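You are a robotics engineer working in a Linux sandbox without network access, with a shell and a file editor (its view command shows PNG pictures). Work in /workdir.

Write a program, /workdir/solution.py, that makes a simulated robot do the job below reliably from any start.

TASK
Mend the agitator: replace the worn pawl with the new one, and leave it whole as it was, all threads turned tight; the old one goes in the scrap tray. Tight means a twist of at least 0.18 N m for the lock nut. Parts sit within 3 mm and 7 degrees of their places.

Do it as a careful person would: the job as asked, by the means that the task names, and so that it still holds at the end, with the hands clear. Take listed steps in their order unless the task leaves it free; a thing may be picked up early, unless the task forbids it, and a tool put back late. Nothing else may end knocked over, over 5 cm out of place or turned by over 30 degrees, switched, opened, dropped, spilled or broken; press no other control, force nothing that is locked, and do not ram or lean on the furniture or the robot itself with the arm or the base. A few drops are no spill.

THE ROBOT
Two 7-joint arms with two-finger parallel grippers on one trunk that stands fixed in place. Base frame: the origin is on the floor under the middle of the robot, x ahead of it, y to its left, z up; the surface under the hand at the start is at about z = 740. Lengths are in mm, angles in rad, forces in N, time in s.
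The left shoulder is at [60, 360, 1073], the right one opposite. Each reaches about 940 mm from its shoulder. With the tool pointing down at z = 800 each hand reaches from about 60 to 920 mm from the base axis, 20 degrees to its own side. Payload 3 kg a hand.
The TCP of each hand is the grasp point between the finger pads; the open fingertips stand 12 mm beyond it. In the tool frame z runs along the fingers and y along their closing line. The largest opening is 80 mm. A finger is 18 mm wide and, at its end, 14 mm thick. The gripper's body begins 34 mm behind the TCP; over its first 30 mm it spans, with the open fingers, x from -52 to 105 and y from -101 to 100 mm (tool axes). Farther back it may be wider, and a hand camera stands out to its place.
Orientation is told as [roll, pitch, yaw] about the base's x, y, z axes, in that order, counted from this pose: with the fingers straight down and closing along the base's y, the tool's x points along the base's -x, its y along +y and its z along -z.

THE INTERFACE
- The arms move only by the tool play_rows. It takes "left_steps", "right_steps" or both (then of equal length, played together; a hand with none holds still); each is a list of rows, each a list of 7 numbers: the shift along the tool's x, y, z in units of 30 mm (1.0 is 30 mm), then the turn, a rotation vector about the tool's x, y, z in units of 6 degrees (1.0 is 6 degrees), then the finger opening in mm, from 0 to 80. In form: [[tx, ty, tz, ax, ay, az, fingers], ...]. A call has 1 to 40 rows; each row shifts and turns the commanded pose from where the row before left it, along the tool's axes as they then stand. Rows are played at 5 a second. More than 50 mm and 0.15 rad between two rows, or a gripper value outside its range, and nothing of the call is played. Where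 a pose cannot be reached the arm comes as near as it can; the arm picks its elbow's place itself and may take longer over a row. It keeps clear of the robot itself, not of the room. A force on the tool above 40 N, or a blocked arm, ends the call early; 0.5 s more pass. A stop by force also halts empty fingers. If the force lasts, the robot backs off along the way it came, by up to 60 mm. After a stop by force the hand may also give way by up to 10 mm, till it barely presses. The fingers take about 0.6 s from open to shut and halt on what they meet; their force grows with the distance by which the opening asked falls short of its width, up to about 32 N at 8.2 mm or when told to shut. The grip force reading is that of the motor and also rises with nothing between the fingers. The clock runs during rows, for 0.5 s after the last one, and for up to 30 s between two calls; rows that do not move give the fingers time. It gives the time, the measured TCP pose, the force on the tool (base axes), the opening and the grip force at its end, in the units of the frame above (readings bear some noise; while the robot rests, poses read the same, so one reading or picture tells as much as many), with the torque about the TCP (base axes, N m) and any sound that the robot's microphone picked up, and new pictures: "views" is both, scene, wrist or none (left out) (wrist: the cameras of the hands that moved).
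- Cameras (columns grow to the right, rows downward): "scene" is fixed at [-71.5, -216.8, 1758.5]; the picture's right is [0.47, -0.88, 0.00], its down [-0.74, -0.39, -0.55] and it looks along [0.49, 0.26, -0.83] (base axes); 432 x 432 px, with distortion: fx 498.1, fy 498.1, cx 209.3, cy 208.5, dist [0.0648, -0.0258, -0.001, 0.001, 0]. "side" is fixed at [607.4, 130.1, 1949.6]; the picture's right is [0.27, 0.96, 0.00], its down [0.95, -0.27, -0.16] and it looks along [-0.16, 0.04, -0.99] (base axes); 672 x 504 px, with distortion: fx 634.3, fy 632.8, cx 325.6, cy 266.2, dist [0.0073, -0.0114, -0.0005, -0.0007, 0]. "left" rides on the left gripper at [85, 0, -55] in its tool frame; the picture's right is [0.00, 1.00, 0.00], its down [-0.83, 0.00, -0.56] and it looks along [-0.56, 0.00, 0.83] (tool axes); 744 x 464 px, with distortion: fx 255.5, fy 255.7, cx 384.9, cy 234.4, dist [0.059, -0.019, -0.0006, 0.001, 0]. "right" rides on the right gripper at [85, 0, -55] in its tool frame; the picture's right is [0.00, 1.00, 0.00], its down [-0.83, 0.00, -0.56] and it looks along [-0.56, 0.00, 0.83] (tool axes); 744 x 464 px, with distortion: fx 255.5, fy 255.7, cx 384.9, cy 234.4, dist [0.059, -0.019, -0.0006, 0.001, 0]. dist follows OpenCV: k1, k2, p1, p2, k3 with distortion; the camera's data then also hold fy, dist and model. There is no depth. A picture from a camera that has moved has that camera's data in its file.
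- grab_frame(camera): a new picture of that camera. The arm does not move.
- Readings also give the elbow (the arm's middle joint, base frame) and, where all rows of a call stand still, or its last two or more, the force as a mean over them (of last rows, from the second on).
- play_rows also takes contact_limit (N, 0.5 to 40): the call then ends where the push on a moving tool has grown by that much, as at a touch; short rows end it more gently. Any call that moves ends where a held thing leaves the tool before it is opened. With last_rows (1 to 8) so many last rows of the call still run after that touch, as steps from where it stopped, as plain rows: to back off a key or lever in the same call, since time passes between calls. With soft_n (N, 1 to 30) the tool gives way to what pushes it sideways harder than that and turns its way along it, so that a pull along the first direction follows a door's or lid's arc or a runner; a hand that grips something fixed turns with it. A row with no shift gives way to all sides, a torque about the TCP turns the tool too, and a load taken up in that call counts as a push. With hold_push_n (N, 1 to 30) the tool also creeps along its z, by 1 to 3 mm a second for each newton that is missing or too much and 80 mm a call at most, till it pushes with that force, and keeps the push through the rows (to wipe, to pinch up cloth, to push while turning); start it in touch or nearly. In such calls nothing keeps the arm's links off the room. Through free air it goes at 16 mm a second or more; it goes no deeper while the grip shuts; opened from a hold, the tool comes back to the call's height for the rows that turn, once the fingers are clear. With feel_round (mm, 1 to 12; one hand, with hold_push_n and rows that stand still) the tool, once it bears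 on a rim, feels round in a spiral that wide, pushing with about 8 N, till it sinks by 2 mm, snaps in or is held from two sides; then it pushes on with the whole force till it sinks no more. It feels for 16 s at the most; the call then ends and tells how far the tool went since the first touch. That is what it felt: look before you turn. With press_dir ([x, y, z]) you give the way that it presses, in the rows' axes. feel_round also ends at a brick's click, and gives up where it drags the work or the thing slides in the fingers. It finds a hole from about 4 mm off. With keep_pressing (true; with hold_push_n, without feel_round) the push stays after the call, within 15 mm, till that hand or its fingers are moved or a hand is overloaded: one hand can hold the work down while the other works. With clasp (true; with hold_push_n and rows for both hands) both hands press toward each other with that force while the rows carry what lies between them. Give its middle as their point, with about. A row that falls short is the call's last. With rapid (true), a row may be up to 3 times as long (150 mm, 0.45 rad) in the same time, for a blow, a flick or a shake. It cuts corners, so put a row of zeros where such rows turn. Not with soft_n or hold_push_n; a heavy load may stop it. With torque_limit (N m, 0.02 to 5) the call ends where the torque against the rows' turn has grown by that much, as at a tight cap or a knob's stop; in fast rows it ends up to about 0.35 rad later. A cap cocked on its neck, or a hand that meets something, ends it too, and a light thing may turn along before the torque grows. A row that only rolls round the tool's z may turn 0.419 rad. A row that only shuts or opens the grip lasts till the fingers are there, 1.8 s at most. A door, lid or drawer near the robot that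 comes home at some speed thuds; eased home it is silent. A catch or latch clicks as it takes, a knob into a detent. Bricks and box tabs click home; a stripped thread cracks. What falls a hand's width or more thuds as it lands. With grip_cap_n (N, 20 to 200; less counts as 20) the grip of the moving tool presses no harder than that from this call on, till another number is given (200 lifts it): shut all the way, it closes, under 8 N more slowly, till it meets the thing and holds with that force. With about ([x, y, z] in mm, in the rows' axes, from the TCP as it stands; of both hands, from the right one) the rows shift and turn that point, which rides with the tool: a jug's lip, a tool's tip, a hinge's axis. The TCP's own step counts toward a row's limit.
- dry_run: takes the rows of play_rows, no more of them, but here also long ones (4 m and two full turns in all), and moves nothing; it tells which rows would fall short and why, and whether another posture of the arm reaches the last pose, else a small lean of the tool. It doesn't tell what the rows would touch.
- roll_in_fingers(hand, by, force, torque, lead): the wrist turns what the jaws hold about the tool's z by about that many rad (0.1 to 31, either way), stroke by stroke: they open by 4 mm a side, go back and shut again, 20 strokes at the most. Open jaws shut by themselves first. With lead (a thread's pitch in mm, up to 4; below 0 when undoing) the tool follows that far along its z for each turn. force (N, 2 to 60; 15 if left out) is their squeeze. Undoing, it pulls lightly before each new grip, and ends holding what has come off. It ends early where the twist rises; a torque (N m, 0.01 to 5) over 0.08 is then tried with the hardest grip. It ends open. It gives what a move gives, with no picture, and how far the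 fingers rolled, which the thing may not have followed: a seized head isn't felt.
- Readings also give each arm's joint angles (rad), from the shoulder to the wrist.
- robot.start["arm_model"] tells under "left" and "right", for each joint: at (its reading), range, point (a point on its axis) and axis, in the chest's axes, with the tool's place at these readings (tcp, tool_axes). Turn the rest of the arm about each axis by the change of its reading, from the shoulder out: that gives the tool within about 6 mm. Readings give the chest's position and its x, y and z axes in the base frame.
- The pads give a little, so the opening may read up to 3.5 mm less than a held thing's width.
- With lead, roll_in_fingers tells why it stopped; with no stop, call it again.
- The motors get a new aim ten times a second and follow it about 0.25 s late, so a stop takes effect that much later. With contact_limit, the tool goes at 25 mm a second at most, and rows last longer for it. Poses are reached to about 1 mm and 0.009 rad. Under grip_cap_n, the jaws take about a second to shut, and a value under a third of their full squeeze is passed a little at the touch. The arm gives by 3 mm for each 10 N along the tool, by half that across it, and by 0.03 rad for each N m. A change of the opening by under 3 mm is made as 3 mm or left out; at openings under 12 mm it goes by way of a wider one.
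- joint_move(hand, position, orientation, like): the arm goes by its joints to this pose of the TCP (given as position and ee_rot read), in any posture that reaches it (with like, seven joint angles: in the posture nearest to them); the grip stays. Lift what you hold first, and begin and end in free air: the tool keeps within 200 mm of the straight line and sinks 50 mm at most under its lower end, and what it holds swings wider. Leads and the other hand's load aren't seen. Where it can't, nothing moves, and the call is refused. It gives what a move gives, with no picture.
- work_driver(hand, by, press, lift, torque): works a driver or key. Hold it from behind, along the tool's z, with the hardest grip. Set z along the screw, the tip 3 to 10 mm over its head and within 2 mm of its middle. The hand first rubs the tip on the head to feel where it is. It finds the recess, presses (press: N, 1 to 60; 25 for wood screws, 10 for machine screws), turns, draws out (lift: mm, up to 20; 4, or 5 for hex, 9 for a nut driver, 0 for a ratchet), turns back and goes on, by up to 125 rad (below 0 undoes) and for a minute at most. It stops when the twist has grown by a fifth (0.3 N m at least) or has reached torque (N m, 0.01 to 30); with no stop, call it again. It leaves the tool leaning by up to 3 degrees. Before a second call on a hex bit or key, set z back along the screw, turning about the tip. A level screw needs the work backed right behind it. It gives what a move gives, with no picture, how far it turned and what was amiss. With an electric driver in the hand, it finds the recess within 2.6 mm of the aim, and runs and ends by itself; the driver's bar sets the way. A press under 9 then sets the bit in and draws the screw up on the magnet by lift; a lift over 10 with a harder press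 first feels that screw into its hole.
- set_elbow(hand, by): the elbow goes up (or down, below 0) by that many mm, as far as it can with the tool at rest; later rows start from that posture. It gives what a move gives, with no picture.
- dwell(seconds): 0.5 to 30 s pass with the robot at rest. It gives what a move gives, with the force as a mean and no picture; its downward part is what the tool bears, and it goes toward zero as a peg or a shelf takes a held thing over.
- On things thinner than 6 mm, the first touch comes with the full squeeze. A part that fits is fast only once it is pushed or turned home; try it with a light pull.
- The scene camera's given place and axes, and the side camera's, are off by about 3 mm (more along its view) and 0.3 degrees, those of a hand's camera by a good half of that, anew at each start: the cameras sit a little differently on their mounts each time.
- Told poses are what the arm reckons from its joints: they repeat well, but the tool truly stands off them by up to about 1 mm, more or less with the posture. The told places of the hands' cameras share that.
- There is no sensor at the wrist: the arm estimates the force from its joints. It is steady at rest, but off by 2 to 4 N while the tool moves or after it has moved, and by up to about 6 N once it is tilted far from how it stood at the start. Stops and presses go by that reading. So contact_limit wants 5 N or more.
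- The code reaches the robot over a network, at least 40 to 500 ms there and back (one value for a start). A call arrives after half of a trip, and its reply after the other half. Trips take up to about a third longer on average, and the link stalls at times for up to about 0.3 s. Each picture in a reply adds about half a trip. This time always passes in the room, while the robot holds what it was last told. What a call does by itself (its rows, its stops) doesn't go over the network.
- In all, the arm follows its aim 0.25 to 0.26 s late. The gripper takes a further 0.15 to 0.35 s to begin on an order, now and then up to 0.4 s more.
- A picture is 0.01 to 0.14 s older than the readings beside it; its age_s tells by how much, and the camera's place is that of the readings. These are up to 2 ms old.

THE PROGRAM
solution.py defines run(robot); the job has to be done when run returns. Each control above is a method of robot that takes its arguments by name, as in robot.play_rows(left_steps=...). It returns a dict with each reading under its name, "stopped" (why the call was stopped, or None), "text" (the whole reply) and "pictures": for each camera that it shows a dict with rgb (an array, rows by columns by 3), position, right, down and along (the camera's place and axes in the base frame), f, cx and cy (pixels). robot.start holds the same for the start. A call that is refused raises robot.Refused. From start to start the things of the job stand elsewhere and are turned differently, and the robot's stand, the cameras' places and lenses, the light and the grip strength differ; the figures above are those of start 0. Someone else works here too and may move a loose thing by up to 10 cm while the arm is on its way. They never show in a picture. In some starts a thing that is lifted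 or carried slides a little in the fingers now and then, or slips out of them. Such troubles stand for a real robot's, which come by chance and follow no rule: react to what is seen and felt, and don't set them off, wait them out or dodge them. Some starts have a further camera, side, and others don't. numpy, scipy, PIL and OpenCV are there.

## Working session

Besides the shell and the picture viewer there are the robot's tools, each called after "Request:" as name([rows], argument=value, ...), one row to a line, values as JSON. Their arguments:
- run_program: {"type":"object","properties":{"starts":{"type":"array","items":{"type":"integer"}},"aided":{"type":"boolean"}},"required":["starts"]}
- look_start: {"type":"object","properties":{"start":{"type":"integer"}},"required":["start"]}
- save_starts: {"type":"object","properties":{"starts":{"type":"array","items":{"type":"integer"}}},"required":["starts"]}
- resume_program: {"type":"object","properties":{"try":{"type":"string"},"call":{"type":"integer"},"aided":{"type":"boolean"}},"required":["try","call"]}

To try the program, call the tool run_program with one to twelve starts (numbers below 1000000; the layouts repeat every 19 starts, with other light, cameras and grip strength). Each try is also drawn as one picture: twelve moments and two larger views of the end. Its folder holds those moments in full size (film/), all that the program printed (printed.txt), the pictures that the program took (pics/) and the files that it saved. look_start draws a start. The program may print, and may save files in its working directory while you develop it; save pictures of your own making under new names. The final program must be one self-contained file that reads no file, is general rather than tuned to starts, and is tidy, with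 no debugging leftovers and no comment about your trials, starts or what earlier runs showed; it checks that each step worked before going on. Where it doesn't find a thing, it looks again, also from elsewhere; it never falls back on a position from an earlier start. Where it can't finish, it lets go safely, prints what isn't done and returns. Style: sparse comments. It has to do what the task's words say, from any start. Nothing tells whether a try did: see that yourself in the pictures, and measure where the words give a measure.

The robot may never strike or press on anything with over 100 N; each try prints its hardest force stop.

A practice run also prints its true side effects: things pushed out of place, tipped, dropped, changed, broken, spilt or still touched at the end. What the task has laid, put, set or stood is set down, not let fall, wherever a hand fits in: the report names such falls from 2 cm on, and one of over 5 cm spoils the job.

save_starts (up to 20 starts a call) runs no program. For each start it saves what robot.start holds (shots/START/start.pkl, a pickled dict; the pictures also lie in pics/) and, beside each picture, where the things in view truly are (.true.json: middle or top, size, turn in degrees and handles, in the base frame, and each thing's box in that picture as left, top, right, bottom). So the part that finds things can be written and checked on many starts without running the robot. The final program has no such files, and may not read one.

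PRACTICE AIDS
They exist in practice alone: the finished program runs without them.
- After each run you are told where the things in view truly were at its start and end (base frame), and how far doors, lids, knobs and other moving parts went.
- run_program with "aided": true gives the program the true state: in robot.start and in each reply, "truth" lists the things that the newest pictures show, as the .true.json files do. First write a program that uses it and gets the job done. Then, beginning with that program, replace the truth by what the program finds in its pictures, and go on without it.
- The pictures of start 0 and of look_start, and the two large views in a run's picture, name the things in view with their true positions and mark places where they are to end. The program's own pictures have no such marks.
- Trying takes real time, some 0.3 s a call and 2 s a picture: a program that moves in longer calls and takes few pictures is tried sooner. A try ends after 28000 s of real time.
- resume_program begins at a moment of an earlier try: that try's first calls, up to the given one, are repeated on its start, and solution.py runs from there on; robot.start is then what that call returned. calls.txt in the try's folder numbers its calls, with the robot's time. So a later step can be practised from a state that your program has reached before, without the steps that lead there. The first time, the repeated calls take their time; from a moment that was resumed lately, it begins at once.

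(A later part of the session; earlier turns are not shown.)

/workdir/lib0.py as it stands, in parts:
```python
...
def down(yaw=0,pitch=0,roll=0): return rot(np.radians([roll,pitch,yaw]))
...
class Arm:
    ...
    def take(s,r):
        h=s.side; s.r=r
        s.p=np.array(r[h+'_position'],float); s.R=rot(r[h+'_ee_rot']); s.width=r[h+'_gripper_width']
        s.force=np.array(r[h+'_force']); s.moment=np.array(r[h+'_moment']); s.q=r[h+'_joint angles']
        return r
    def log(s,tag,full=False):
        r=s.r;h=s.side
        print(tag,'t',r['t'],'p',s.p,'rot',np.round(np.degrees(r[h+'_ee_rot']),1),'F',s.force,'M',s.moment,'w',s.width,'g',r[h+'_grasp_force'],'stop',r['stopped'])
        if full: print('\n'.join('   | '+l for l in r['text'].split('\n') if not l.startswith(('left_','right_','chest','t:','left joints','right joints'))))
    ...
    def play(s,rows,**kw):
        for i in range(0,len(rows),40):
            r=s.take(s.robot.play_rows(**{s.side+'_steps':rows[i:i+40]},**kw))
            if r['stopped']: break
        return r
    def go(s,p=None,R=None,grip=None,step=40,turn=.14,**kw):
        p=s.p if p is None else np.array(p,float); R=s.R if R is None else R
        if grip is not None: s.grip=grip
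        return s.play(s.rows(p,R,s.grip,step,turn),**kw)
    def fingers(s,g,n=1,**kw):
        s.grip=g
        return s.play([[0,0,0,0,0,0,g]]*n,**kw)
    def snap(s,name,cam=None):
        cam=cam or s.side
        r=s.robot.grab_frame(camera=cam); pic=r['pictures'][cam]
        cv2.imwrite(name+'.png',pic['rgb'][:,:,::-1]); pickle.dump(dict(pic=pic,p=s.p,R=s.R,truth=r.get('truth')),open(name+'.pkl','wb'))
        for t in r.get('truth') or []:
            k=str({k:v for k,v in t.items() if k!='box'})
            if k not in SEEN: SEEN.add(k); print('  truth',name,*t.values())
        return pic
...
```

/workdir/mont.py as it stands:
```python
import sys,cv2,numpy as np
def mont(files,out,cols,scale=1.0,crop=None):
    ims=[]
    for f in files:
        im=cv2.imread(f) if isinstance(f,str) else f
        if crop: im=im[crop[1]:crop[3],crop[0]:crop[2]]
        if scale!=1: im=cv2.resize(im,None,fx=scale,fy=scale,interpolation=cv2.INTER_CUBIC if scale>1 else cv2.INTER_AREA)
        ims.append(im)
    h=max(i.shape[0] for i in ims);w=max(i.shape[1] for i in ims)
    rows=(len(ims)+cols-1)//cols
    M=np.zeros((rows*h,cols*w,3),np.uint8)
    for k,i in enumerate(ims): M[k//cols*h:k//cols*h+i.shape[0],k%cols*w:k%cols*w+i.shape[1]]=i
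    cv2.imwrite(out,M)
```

View /workdir/v/a.png

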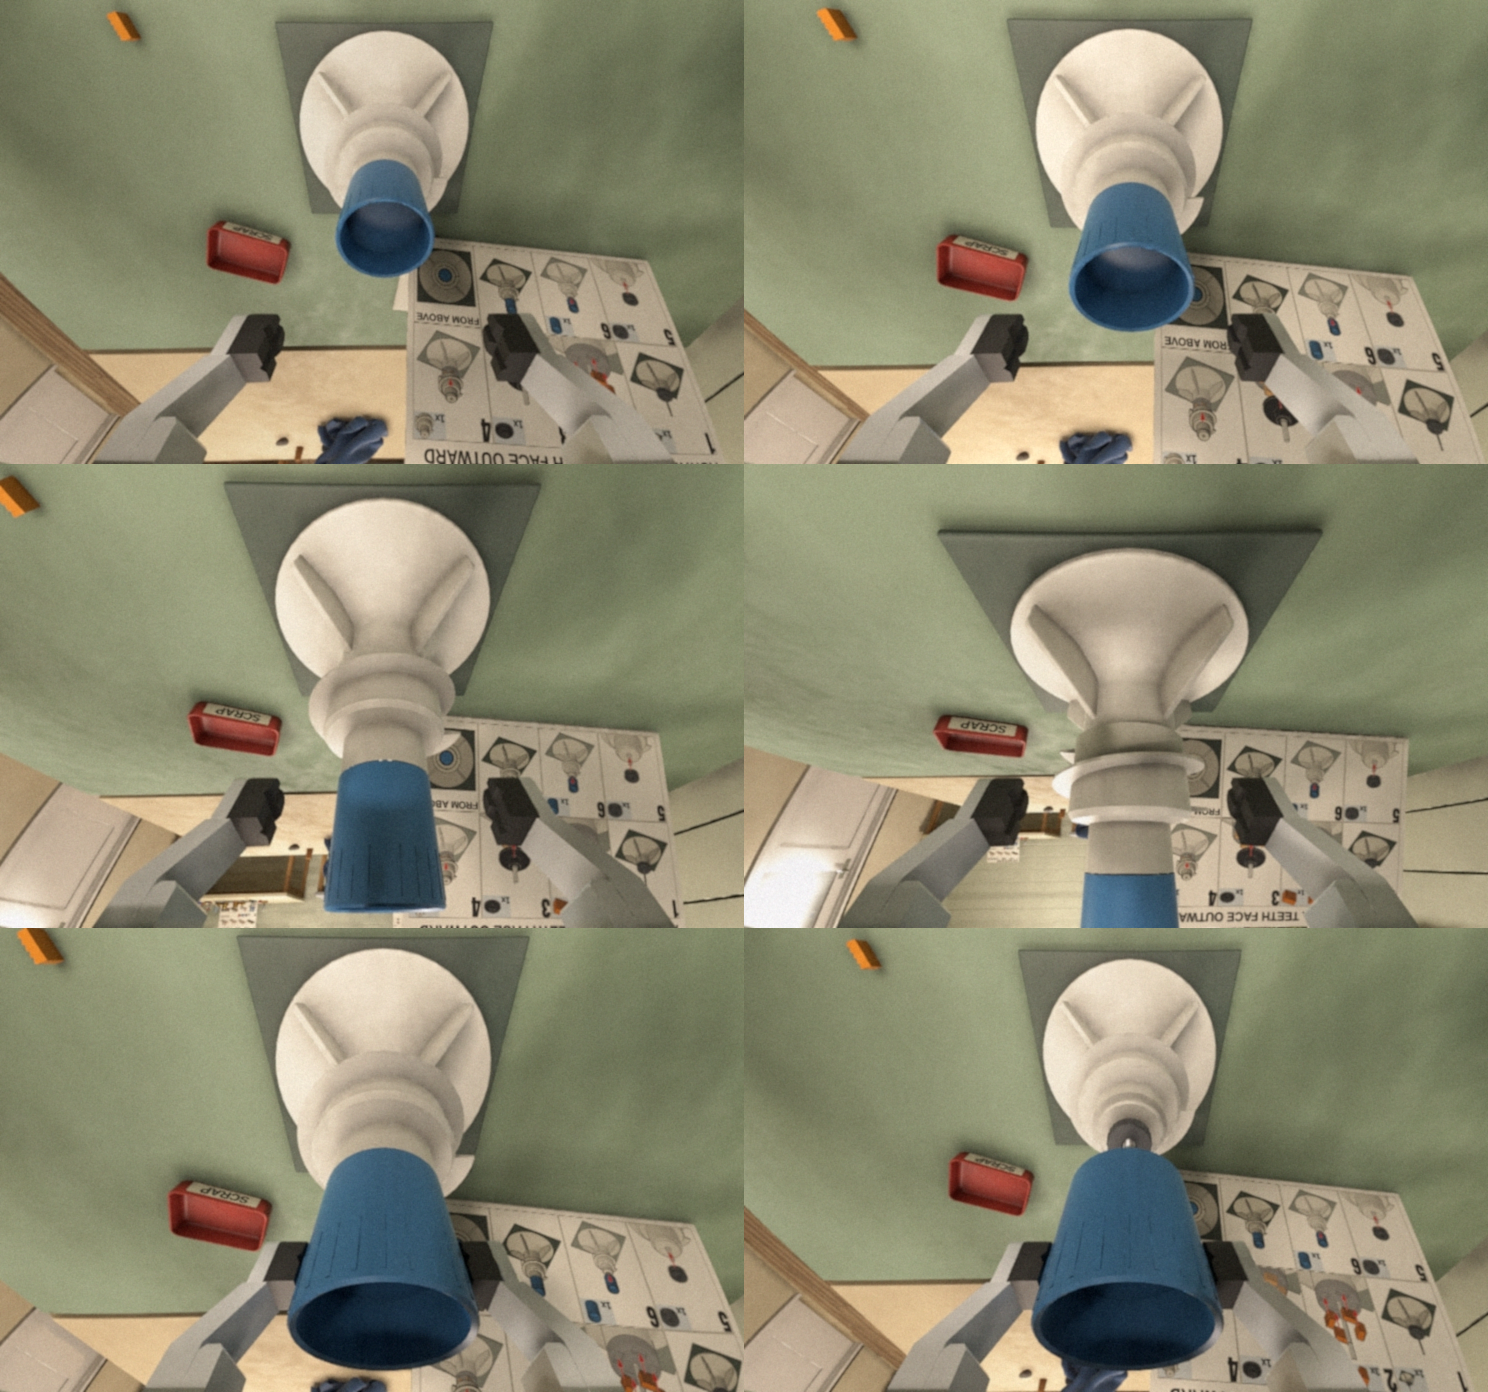

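```bash
cd /workdir; tail -4 runs/003_start0/calls.txt; cat > body.py <<'E'
def run(robot):
    L=Arm(robot,'left'); L.grip=45
    A=np.array([460,110,0.])
    def at(z,dx=0,dy=0): return A+[dx,dy,z]
    r=robot.dry_run(left_steps=[[0,0,0,0,0,0,45]]); print(r)
    L.go(at(1040,20,400),down()); L.go(at(800,20,400),down()); L.log('over')
    L.go(at(770,20,400),down(),contact_limit=6,step=5); L.log('set',True)
    print(robot.dry_run(left_steps=[[0,0,0,0,0,0,45]])['text'])
    L.fingers(45,3); L.log('still',True)
    L.fingers(80); L.log('open',True)
    L.go(at(1000,20,400),down()); L.snap('b0')
    L.go(at(1000),down()); L.snap('b1')
    L.go(at(970),down()); L.snap('b2')
    L.go(at(970,-30),down(0,-20)); L.snap('b3')
    L.go(at(970),down()); 
    L.go(at(943),down(),contact_limit=6); L.log('down',True); L.snap('b4')
    L.fingers(20); L.log('grip',True); L.snap('b5')
    r=L.take(robot.roll_in_fingers(hand='left',by=-20,force=30,torque=1.0,lead=-1.5)); L.log('roll',True); L.snap('b6')
E
cat lib0.py body.py > solution.py
```

```text
29 24.2 s play_rows
30 25.9 s play_rows
31 26.0 s grab_frame
32 26.1 s grab_frame
```

Request:
resume_program(try="003_start0", call=30, aided=true)

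```text
start 0: the program ran to its end; ended at 111 s after 22 calls; force stops 0; side effects: none; picture: runs/004_start0/film.png
truly, at the start (base frame, mm): new pawl middle [352.0, -161.0, 748.0], turned -77.0 degrees; agitator auger middle [460.0, 110.0, 883.0], turned -90.0 degrees; softener cap middle [460.0, 110.0, 952.0], turned -90.0 degrees; scrap tray top [649.0, -118.0, 744.0], turned -112.0 degrees; scrap tray middle [649.0, -118.0, 754.0], turned -112.0 degrees
truly, at the end (base frame, mm): new pawl middle [352.0, -161.0, 748.0], turned -77.0 degrees; agitator auger middle [460.0, 110.0, 883.0], turned -90.0 degrees; lock nut middle [460.0, 110.0, 939.0], turned -30.0 degrees; softener cap middle [480.0, 510.0, 770.0], turned -90.0 degrees; scrap tray top [649.0, -118.0, 744.0], turned -112.0 degrees; agitator base middle [460.0, 110.0, 847.0], turned -90.0 degrees; scrap tray middle [649.0, -118.0, 754.0], turned -112.0 degrees; leaflet middle [740.0, 348.0, 873.0], turned -98.0 degrees
p tray', 'top': [649.0, -118.0, 744.0], 'size': [106.0, 76.0], 'yaw': -112.0}, {'name': 'agitator base', 'centre': [460.0, 110.0, 847.0], 'size': [230.0, 230.0, 213.0], 'yaw': -90.0, 'tilt': 0, 'foot_top_z': [740.0, 953.0]}, {'name': 'scrap tray', 'centre': [649.0, -118.0, 754.0], 'size': [120.0, 90.0, 28.0], 'yaw': -112.0, 'tilt': 0, 'foot_top_z': [740.0, 768.0]}, {'name': 'leaflet', 'centre': [740.0, 348.0, 873.0], 'size': [420.0, 193.0, 265.0], 'yaw': -98.0, 'tilt': 0, 'foot_top_z': [740.0, 1005.0]}], 'pictures': {}}
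over t 31.6 p [480.1 509.9 800.1] rot [0.2 0.  0. ] F [ 0.4 -0.9  0.9] M [0.08 0.1  0.03] w 57.6 g 31.8 stop None
set t 33.2 p [480.3 510.  783.9] rot [0.1 0.  0.4] F [0.4 1.1 0.5] M [-0.16  0.05  0.08] w 57.6 g 31.5 stop stopped in row 6 (left hand): the force on the tool changed by as much as was asked; the commanded pose now lies on the row's line, as far along as the tool got
   | stopped in row 6 (left hand): the force on the tool changed by as much as was asked; the commanded pose now lies on the row's line, as far along as the tool got
every row is in reach
still t 35.2 p [479.7 510.9 784.1] rot [0.1 0.  0.4] F [-0.2  0.7  0.2] M [-0.1  0.1  0.1] w 57.6 g 31.6 stop None

open t 36.4 p [479.7 510.9 784.1] rot [0.1 0.  0.4] F [-0.1  0.8  0.2] M [-0.12  0.11  0.09] w 79.6 g 0.0 stop None

  truth b0 new pawl [352.0, -161.0, 748.0] [12.0, 22.0, 17.0] -77.0 0 [740.0, 757.0]
  truth b0 agitator auger [460.0, 110.0, 883.0] [112.0, 112.0, 92.0] -90.0 0 [837.0, 929.0]
  truth b0 softener cap [480.0, 510.0, 770.0] [58.0, 56.0, 61.0] -90.0 0 [740.0, 801.0]
  truth b0 scrap tray [649.0, -118.0, 744.0] [106.0, 76.0] -112.0
  truth b0 leaflet [740.0, 348.0, 873.0] [420.0, 193.0, 265.0] -98.0 0 [740.0, 1005.0]
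  truth b0 scrap tray [649.0, -118.0, 754.0] [120.0, 90.0, 28.0] -112.0 0 [740.0, 768.0]
  truth b1 lock nut [460.0, 110.0, 937.0] [30.0, 29.0, 16.0] -90.0 0 [929.0, 945.0]
  truth b1 agitator base [460.0, 110.0, 847.0] [230.0, 230.0, 213.0] -90.0 0 [740.0, 953.0]
down t 46.4 p [459.6 110.7 942.9] rot [-0.1  0.1  0.1] F [0.3 0.7 0.3] M [-0.24  0.    0.09] w 79.6 g 0.0 stop None

grip t 48.0 p [460.2 110.8 943.2] rot [-0.1  0.1  0.1] F [-0.1  0.2  0.2] M [-0.3   0.03  0.11] w 29.2 g 30.5 stop None

roll t 110.6 p [460.8 111.2 945.4] rot [ 0.3  0.1 60.3] F [-0.5  0.8 -0.4] M [-0.24  0.02  0.11] w 45.3 g 0.1 stop None
   | fingers rolled: -13.614
   | strokes: 5
  truth b6 lock nut [460.0, 110.0, 939.0] [30.0, 29.0, 16.0] -30.0 0 [931.0, 947.0]
```

```bash
cd /workdir; cat runs/004_start0/calls.txt | tail -8; python3 -c "
from mont import *
mont([f'runs/004_start0/b{i}.png' for i in (1,2,3,4,5,6)],'v/a.png',3,1.6,(234,120,534,400))"
```

```text
45 43.4 s grab_frame
46 44.7 s play_rows
47 46.4 s play_rows
48 46.4 s grab_frame
49 48.0 s play_rows
50 48.1 s grab_frame
51 110.6 s roll_in_fingers
52 110.6 s grab_frame
```

View /workdir/v/a.png

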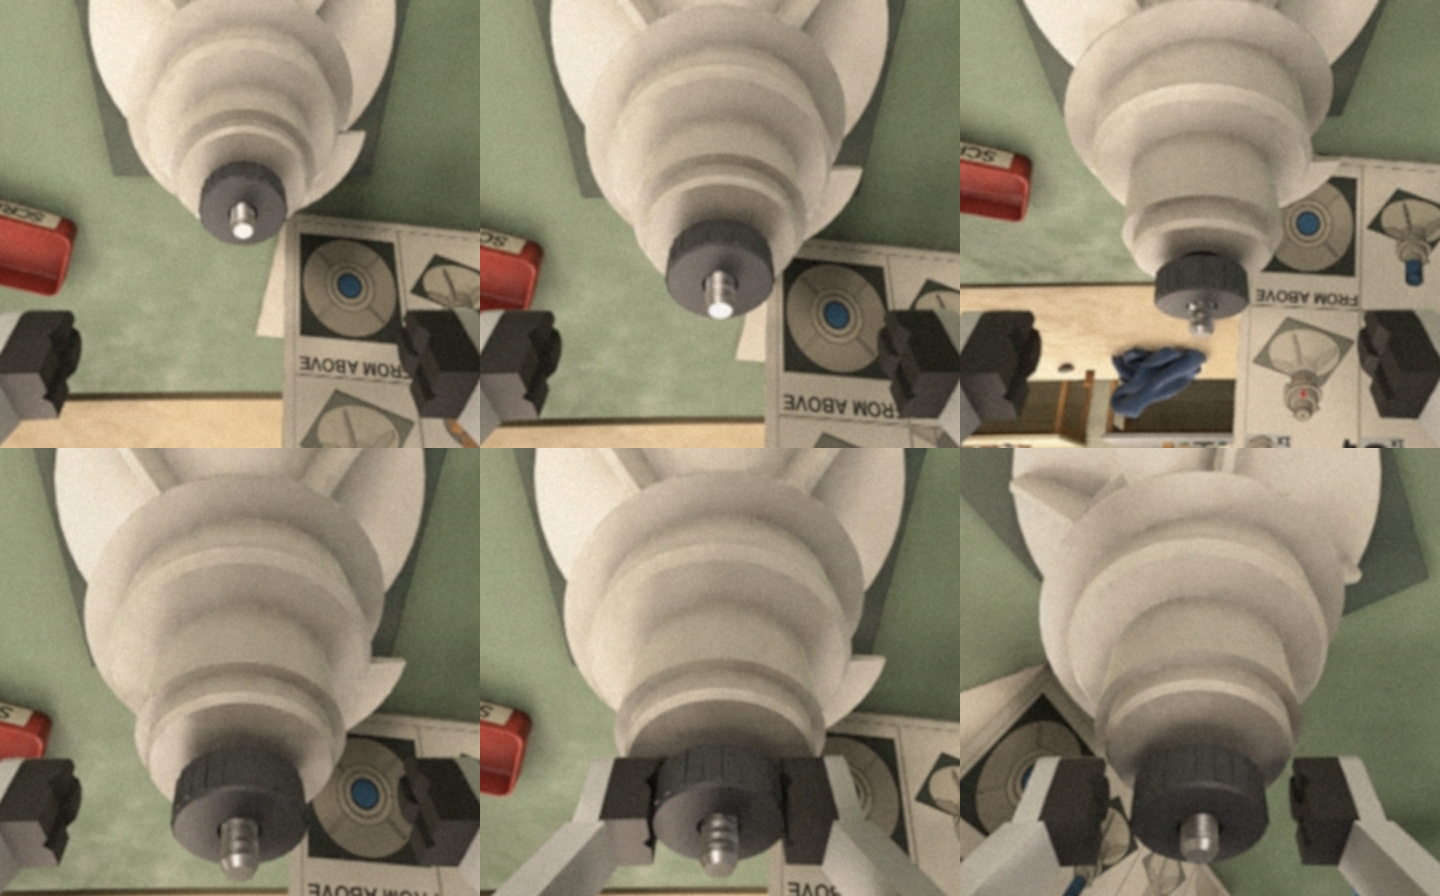

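```bash
cd /workdir; cat > body.py <<'E'
def run(robot):
    L=Arm(robot,'left'); L.grip=45
    A=np.array([460,110,0.])
    def at(z,dx=0,dy=0): return A+[dx,dy,z]
    for k in range(8):
        r=L.take(robot.roll_in_fingers(hand='left',by=-20,force=20,lead=-1.25)); L.log('roll',True); L.snap(f'c{k}')
        if L.width<35: break
E
cat lib0.py body.py > solution.py
```

```text
(no output)
```

Request:
resume_program(try="004_start0", call=52, aided=true)

```text
start 0: the program ran to its end; ended at 235 s after 4 calls; force stops 0; side effects: ag nut is still touched; picture: runs/005_start0/film.png
truly, at the start (base frame, mm): new pawl middle [352.0, -161.0, 748.0], turned -77.0 degrees; agitator auger middle [460.0, 110.0, 883.0], turned -90.0 degrees; softener cap middle [460.0, 110.0, 952.0], turned -90.0 degrees; scrap tray top [649.0, -118.0, 744.0], turned -112.0 degrees; scrap tray middle [649.0, -118.0, 754.0], turned -112.0 degrees
truly, at the end (base frame, mm): new pawl middle [352.0, -161.0, 748.0], turned -77.0 degrees; agitator auger middle [460.0, 110.0, 883.0], turned -90.0 degrees; lock nut middle [460.0, 110.0, 950.0], turned -32.0 degrees; softener cap middle [480.0, 510.0, 770.0], turned -90.0 degrees; scrap tray top [649.0, -118.0, 744.0], turned -112.0 degrees; agitator base middle [460.0, 110.0, 847.0], turned -90.0 degrees; scrap tray middle [649.0, -118.0, 754.0], turned -112.0 degrees; leaflet middle [740.0, 348.0, 873.0], turned -98.0 degrees
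roll t 174.1 p [460.2 110.4 947.9] rot [-0.2  0.4 60. ] F [-0.3  0.4 -0.6] M [-0.13  0.16  0.03] w 45.4 g 0.1 stop None
   | fingers rolled: -12.566
   | strokes: 5
  truth c0 new pawl [352.0, -161.0, 748.0] [12.0, 22.0, 17.0] -77.0 0 [740.0, 757.0]
  truth c0 agitator auger [460.0, 110.0, 883.0] [112.0, 112.0, 92.0] -90.0 0 [837.0, 929.0]
  truth c0 lock nut [460.0, 110.0, 942.0] [30.0, 29.0, 16.0] -31.0 0 [934.0, 950.0]
  truth c0 softener cap [480.0, 510.0, 770.0] [58.0, 56.0, 61.0] -90.0 0 [740.0, 801.0]
  truth c0 scrap tray [649.0, -118.0, 744.0] [106.0, 76.0] -112.0
  truth c0 agitator base [460.0, 110.0, 847.0] [230.0, 230.0, 213.0] -90.0 0 [740.0, 953.0]
  truth c0 scrap tray [649.0, -118.0, 754.0] [120.0, 90.0, 28.0] -112.0 0 [740.0, 768.0]
  truth c0 leaflet [740.0, 348.0, 873.0] [420.0, 193.0, 265.0] -98.0 0 [740.0, 1005.0]
roll t 234.4 p [460.1 110.9 954.9] rot [-0.1  0.2 60. ] F [-1.2  0.1 -0.6] M [-0.05 -0.06 -0.04] w 29.5 g 19.0 stop it has come off its thread and is still held
   | fingers rolled: -12.566
   | strokes: 5
   | stopped: it has come off its thread and is still held
  truth c1 lock nut [460.0, 110.0, 950.0] [30.0, 29.0, 16.0] -32.0 0 [942.0, 958.0]
```

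```bash
cd /workdir; tail -3 runs/005_start0/calls.txt; cat > body.py <<'E'
def run(robot):
    L=Arm(robot,'left'); L.grip=20
    A=np.array([460,110,0.])
    def at(z,dx=0,dy=0): return A+[dx,dy,z]
    L.go(L.p+[0,0,30],step=3); L.log('up',True)
    L.go(at(1000),down()); L.snap('d0')
    L.go(at(1000,-70,400),down()); L.go(at(780,-70,400),down()); L.log('over')
    L.go(at(745,-70,400),down(),contact_limit=6,step=3); L.log('set',True)
    L.fingers(60); L.log('open',True)
    L.go(at(800,-70,400),down(),grip=80); L.snap('d1')
    L.go(at(1000,-70,400),down()); 
    L.go(at(1000),down()); L.snap('d2')
    L.go(at(960),down()); L.snap('d3')
    L.go(at(923),down(),contact_limit=6); L.log('down',True); L.snap('d4')
    L.fingers(30); L.log('grip',True); L.snap('d5')
    for i in range(4):
        L.play([[0,0,-2/30,0,0,0,30]]*3); L.log('pull',True)
    L.go(at(1060),down(),step=10); L.log('up',True); L.snap('d6')
    L.go(at(1060,-20,280),down()); L.go(at(850,-20,280),down()); L.log('over')
    L.go(at(815,-20,280),down(),contact_limit=6,step=3); L.log('set',True)
    L.fingers(80); L.log('open',True)
    L.go(at(900,-20,280),down()); L.snap('d7')
    L.go(at(1000,-20,280),down()); 
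    L.go(at(1000),down()); L.snap('d8')
    L.go(at(940),down()); L.snap('d9')
    L.go(at(940,-40),down(0,-20)); L.snap('d10')
    L.go(at(940,-60),down(0,-20));L.go(at(880,-60),down(0,-25)); L.snap('d11')
    L.go(at(940,-60),down(0,0));
E
cat lib0.py body.py > solution.py
```

```text
54 174.1 s grab_frame
55 234.4 s roll_in_fingers
56 234.5 s grab_frame
```

Request:
resume_program(try="005_start0", call=56, aided=true)

```text
start 0: the program ran to its end; ended at 285 s after 41 calls; force stops 0; side effects: none; picture: runs/006_start0/film.png
truly, at the start (base frame, mm): new pawl middle [352.0, -161.0, 748.0], turned -77.0 degrees; agitator auger middle [460.0, 110.0, 883.0], turned -90.0 degrees; softener cap middle [460.0, 110.0, 952.0], turned -90.0 degrees; scrap tray top [649.0, -118.0, 744.0], turned -112.0 degrees; scrap tray middle [649.0, -118.0, 754.0], turned -112.0 degrees
truly, at the end (base frame, mm): new pawl middle [352.0, -161.0, 748.0], turned -77.0 degrees; ratchet pawl middle [460.0, 84.0, 858.0], turned -90.0 degrees; ratchet pawl middle [460.0, 136.0, 858.0], turned 90.0 degrees; pawl retainer middle [460.0, 110.0, 877.0], turned -90.0 degrees; agitator auger middle [440.0, 389.0, 786.0], turned -90.0 degrees; lock nut middle [390.0, 510.0, 748.0], turned -92.0 degrees; softener cap middle [480.0, 510.0, 770.0], turned -90.0 degrees; worn pawl middle [434.0, 110.0, 858.0], turned -180.0 degrees; scrap tray top [649.0, -118.0, 744.0], turned -112.0 degrees; agitator base middle [460.0, 110.0, 847.0], turned -90.0 degrees; scrap tray middle [649.0, -118.0, 754.0], turned -112.0 degrees; leaflet middle [740.0, 348.0, 873.0], turned -98.0 degrees
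): the force on the tool changed by as much as was asked; the commanded pose now lies on the row's line, as far along as the tool got
open t 248.3 p [390.1 510.2 753.1] rot [0.  0.  0.1] F [-0.8  0.3  1. ] M [-0.06 -0.02  0.1 ] w 60.1 g 0.0 stop None

  truth d1 lock nut [390.0, 510.0, 748.0] [30.0, 29.0, 16.0] -92.0 0 [740.0, 756.0]
down t 257.8 p [459.8 109.8 922.7] rot [ 0.   0.  -0.2] F [-0.2 -0.5  0.2] M [-0.13  0.16  0.18] w 80.0 g 0.1 stop None

grip t 259.5 p [460.  110.  922.6] rot [ 0.   0.  -0.2] F [-0.4 -0.5  0.4] M [-0.15  0.08  0.19] w 55.6 g 32.0 stop None

  truth d5 agitator auger [460.0, 109.0, 883.0] [112.0, 112.0, 92.0] -90.0 0 [837.0, 929.0]
pull t 260.8 p [459.4 110.3 928.1] rot [ 0.1  0.1 -0.2] F [ 0.7 -0.3 -2.4] M [-0.1   0.1   0.05] w 55.6 g 32.2 stop None

pull t 262.0 p [459.8 109.8 935. ] rot [ 0.   0.  -0.2] F [ 0.6  0.3 -1.8] M [-0.2   0.15  0.16] w 55.6 g 32.0 stop None

pull t 263.1 p [459.5 110.1 940.7] rot [ 0.   0.1 -0.2] F [-0.4 -0.1 -2. ] M [-0.04  0.03  0.13] w 55.6 g 31.9 stop None

pull t 264.3 p [459.5 110.2 946.7] rot [ 0.   0.1 -0.2] F [-0.5 -0.2 -1.7] M [0.   0.14 0.06] w 55.6 g 32.1 stop None

up t 267.2 p [ 459.6  110.2 1060.2] rot [ 0.1  0.1 -0.1] F [ 0.1 -0.2 -1.7] M [-0.13  0.09 -0.07] w 55.6 g 32.2 stop None

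  truth d6 pawl retainer [460.0, 110.0, 877.0] [58.0, 55.0, 20.0] -90.0 0 [867.0, 887.0]
  truth d6 agitator auger [460.0, 110.0, 1020.0] [112.0, 112.0, 92.0] -90.0 0 [974.0, 1066.0]
  truth d6 worn pawl [434.0, 110.0, 858.0] [12.0, 22.0, 17.0] -180.0 0 [850.0, 867.0]
over t 271.3 p [439.9 390.9 850.5] rot [ 0.  -0.3  0.2] F [-0.6 -1.1 -0.6] M [ 0.01 -0.02  0.04] w 55.6 g 32.1 stop None
set t 273.9 p [440.9 390.1 825.7] rot [ 0.  -0.2 -0.4] F [-2.1  0.  -1.1] M [ 0.07 -0.14  0.23] w 55.6 g 31.2 stop stopped in row 10 (left hand): the force on the tool changed by as much as was asked; the commanded pose now lies on the row's line, as far along as the tool got
   | stopped in row 10 (left hand): the force on the tool changed by as much as was asked; the commanded pose now lies on the row's line, as far along as the tool got
open t 275.0 p [440.2 389.6 825.4] rot [ 0.  -0.2 -0.4] F [-2.1 -0.1  0.4] M [ 0.04 -0.14  0.14] w 79.6 g 0.1 stop None

  truth d7 agitator auger [440.0, 389.0, 786.0] [112.0, 112.0, 92.0] -90.0 0 [740.0, 832.0]
  truth d8 ratchet pawl [460.0, 84.0, 858.0] [12.0, 22.0, 17.0] -90.0 0 [850.0, 867.0]
  truth d8 ratchet pawl [460.0, 136.0, 858.0] [12.0, 22.0, 17.0] 90.0 0 [850.0, 867.0]
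```

```bash
cd /workdir; tail -8 runs/006_start0/calls.txt; python3 -c "
from mont import *
R='runs/006_start0/'
c=lambda n,b:cv2.imread(R+n+'.png')[b:b+280,234:534]
mont([c('d3',100),c('d5',150),c('d6',100),c('d9',100),c('d10',120),c('d11',180)],'v/a.png',3,1.6)"
```

```text
90 280.3 s play_rows
91 280.4 s grab_frame
92 281.6 s play_rows
93 281.6 s grab_frame
94 282.4 s play_rows
95 283.5 s play_rows
96 283.5 s grab_frame
97 285.1 s play_rows
```

View /workdir/v/a.png

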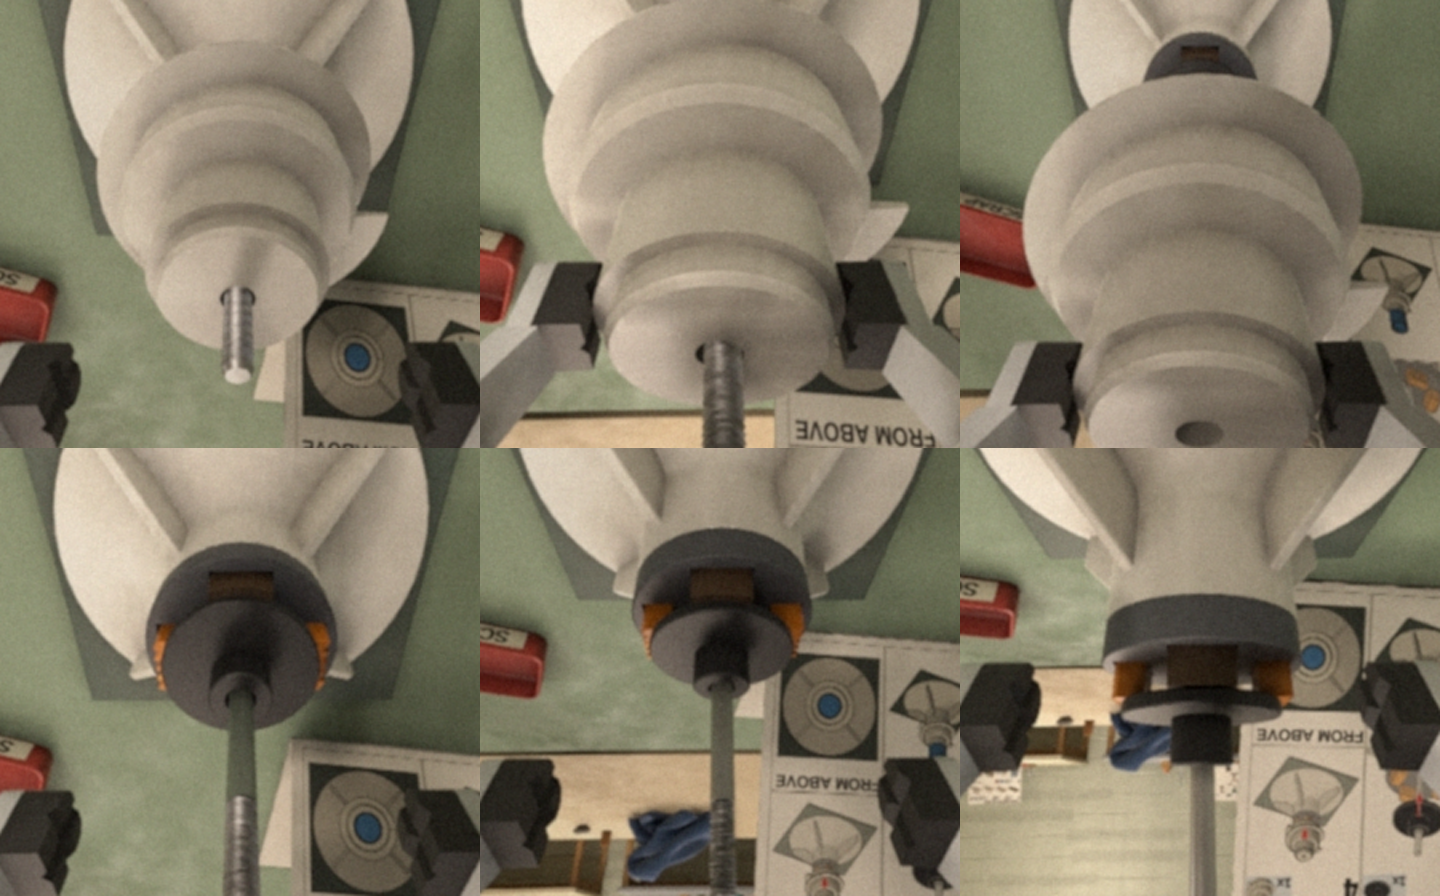

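```bash
cd /workdir; cat > body.py <<'E'
def T(r,name):
    for t in r['truth']:
        if t['name']==name and 'centre' in t: return t
def run(robot):
    L=Arm(robot,'left')
    A=np.array(T(robot.start,'softener cap')['centre'][:2]+[0.]); print('A',A)
    def at(z,dx=0,dy=0): return A+[dx,dy,z]
    L.go(at(1030),down()); L.go(at(965),down(),step=20); L.fingers(45)
    L.play([[0,0,-2/30,0,0,0,45]]*8); L.log('pull',True)
    L.go(at(1040),down(),step=20); L.go(at(1040,20,400),down()); L.go(at(795,20,400),down())
    L.go(at(770,20,400),down(),contact_limit=6,step=5); L.fingers(80)
    L.go(at(1000,20,400),down()); L.go(at(1000),down()); L.go(at(943),down(),step=20); L.fingers(20)
    for k in range(8):
        r=L.take(robot.roll_in_fingers(hand='left',by=-20,force=30,lead=-1.25,**({'torque':1.0} if k==0 else {}))); L.log('roll',True)
        if L.width<35: break
    L.grip=20
    L.go(L.p+[0,0,30],step=3); L.go(at(1000),down())
    L.go(at(1000,-70,400),down()); L.go(at(770,-70,400),down())
    L.go(at(745,-70,400),down(),contact_limit=6,step=3); L.fingers(60)
    L.go(at(1000,-70,400),down(),grip=80); L.go(at(1000),down()); L.go(at(923),down(),step=20); L.fingers(30)
    L.go(at(1060),down(),step=10); L.go(at(1060,-20,280),down()); L.go(at(840,-20,280),down())
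    L.go(at(815,-20,280),down(),contact_limit=6,step=3); L.fingers(80)
    L.go(at(1000,-20,280),down()); L.go(at(1000,85),down()); L.snap('e0')
    L.go(at(1000),down());  L.snap('e1'); L.log('end')
E
cat lib0.py body.py > solution.py
```

```text
(no output)
```

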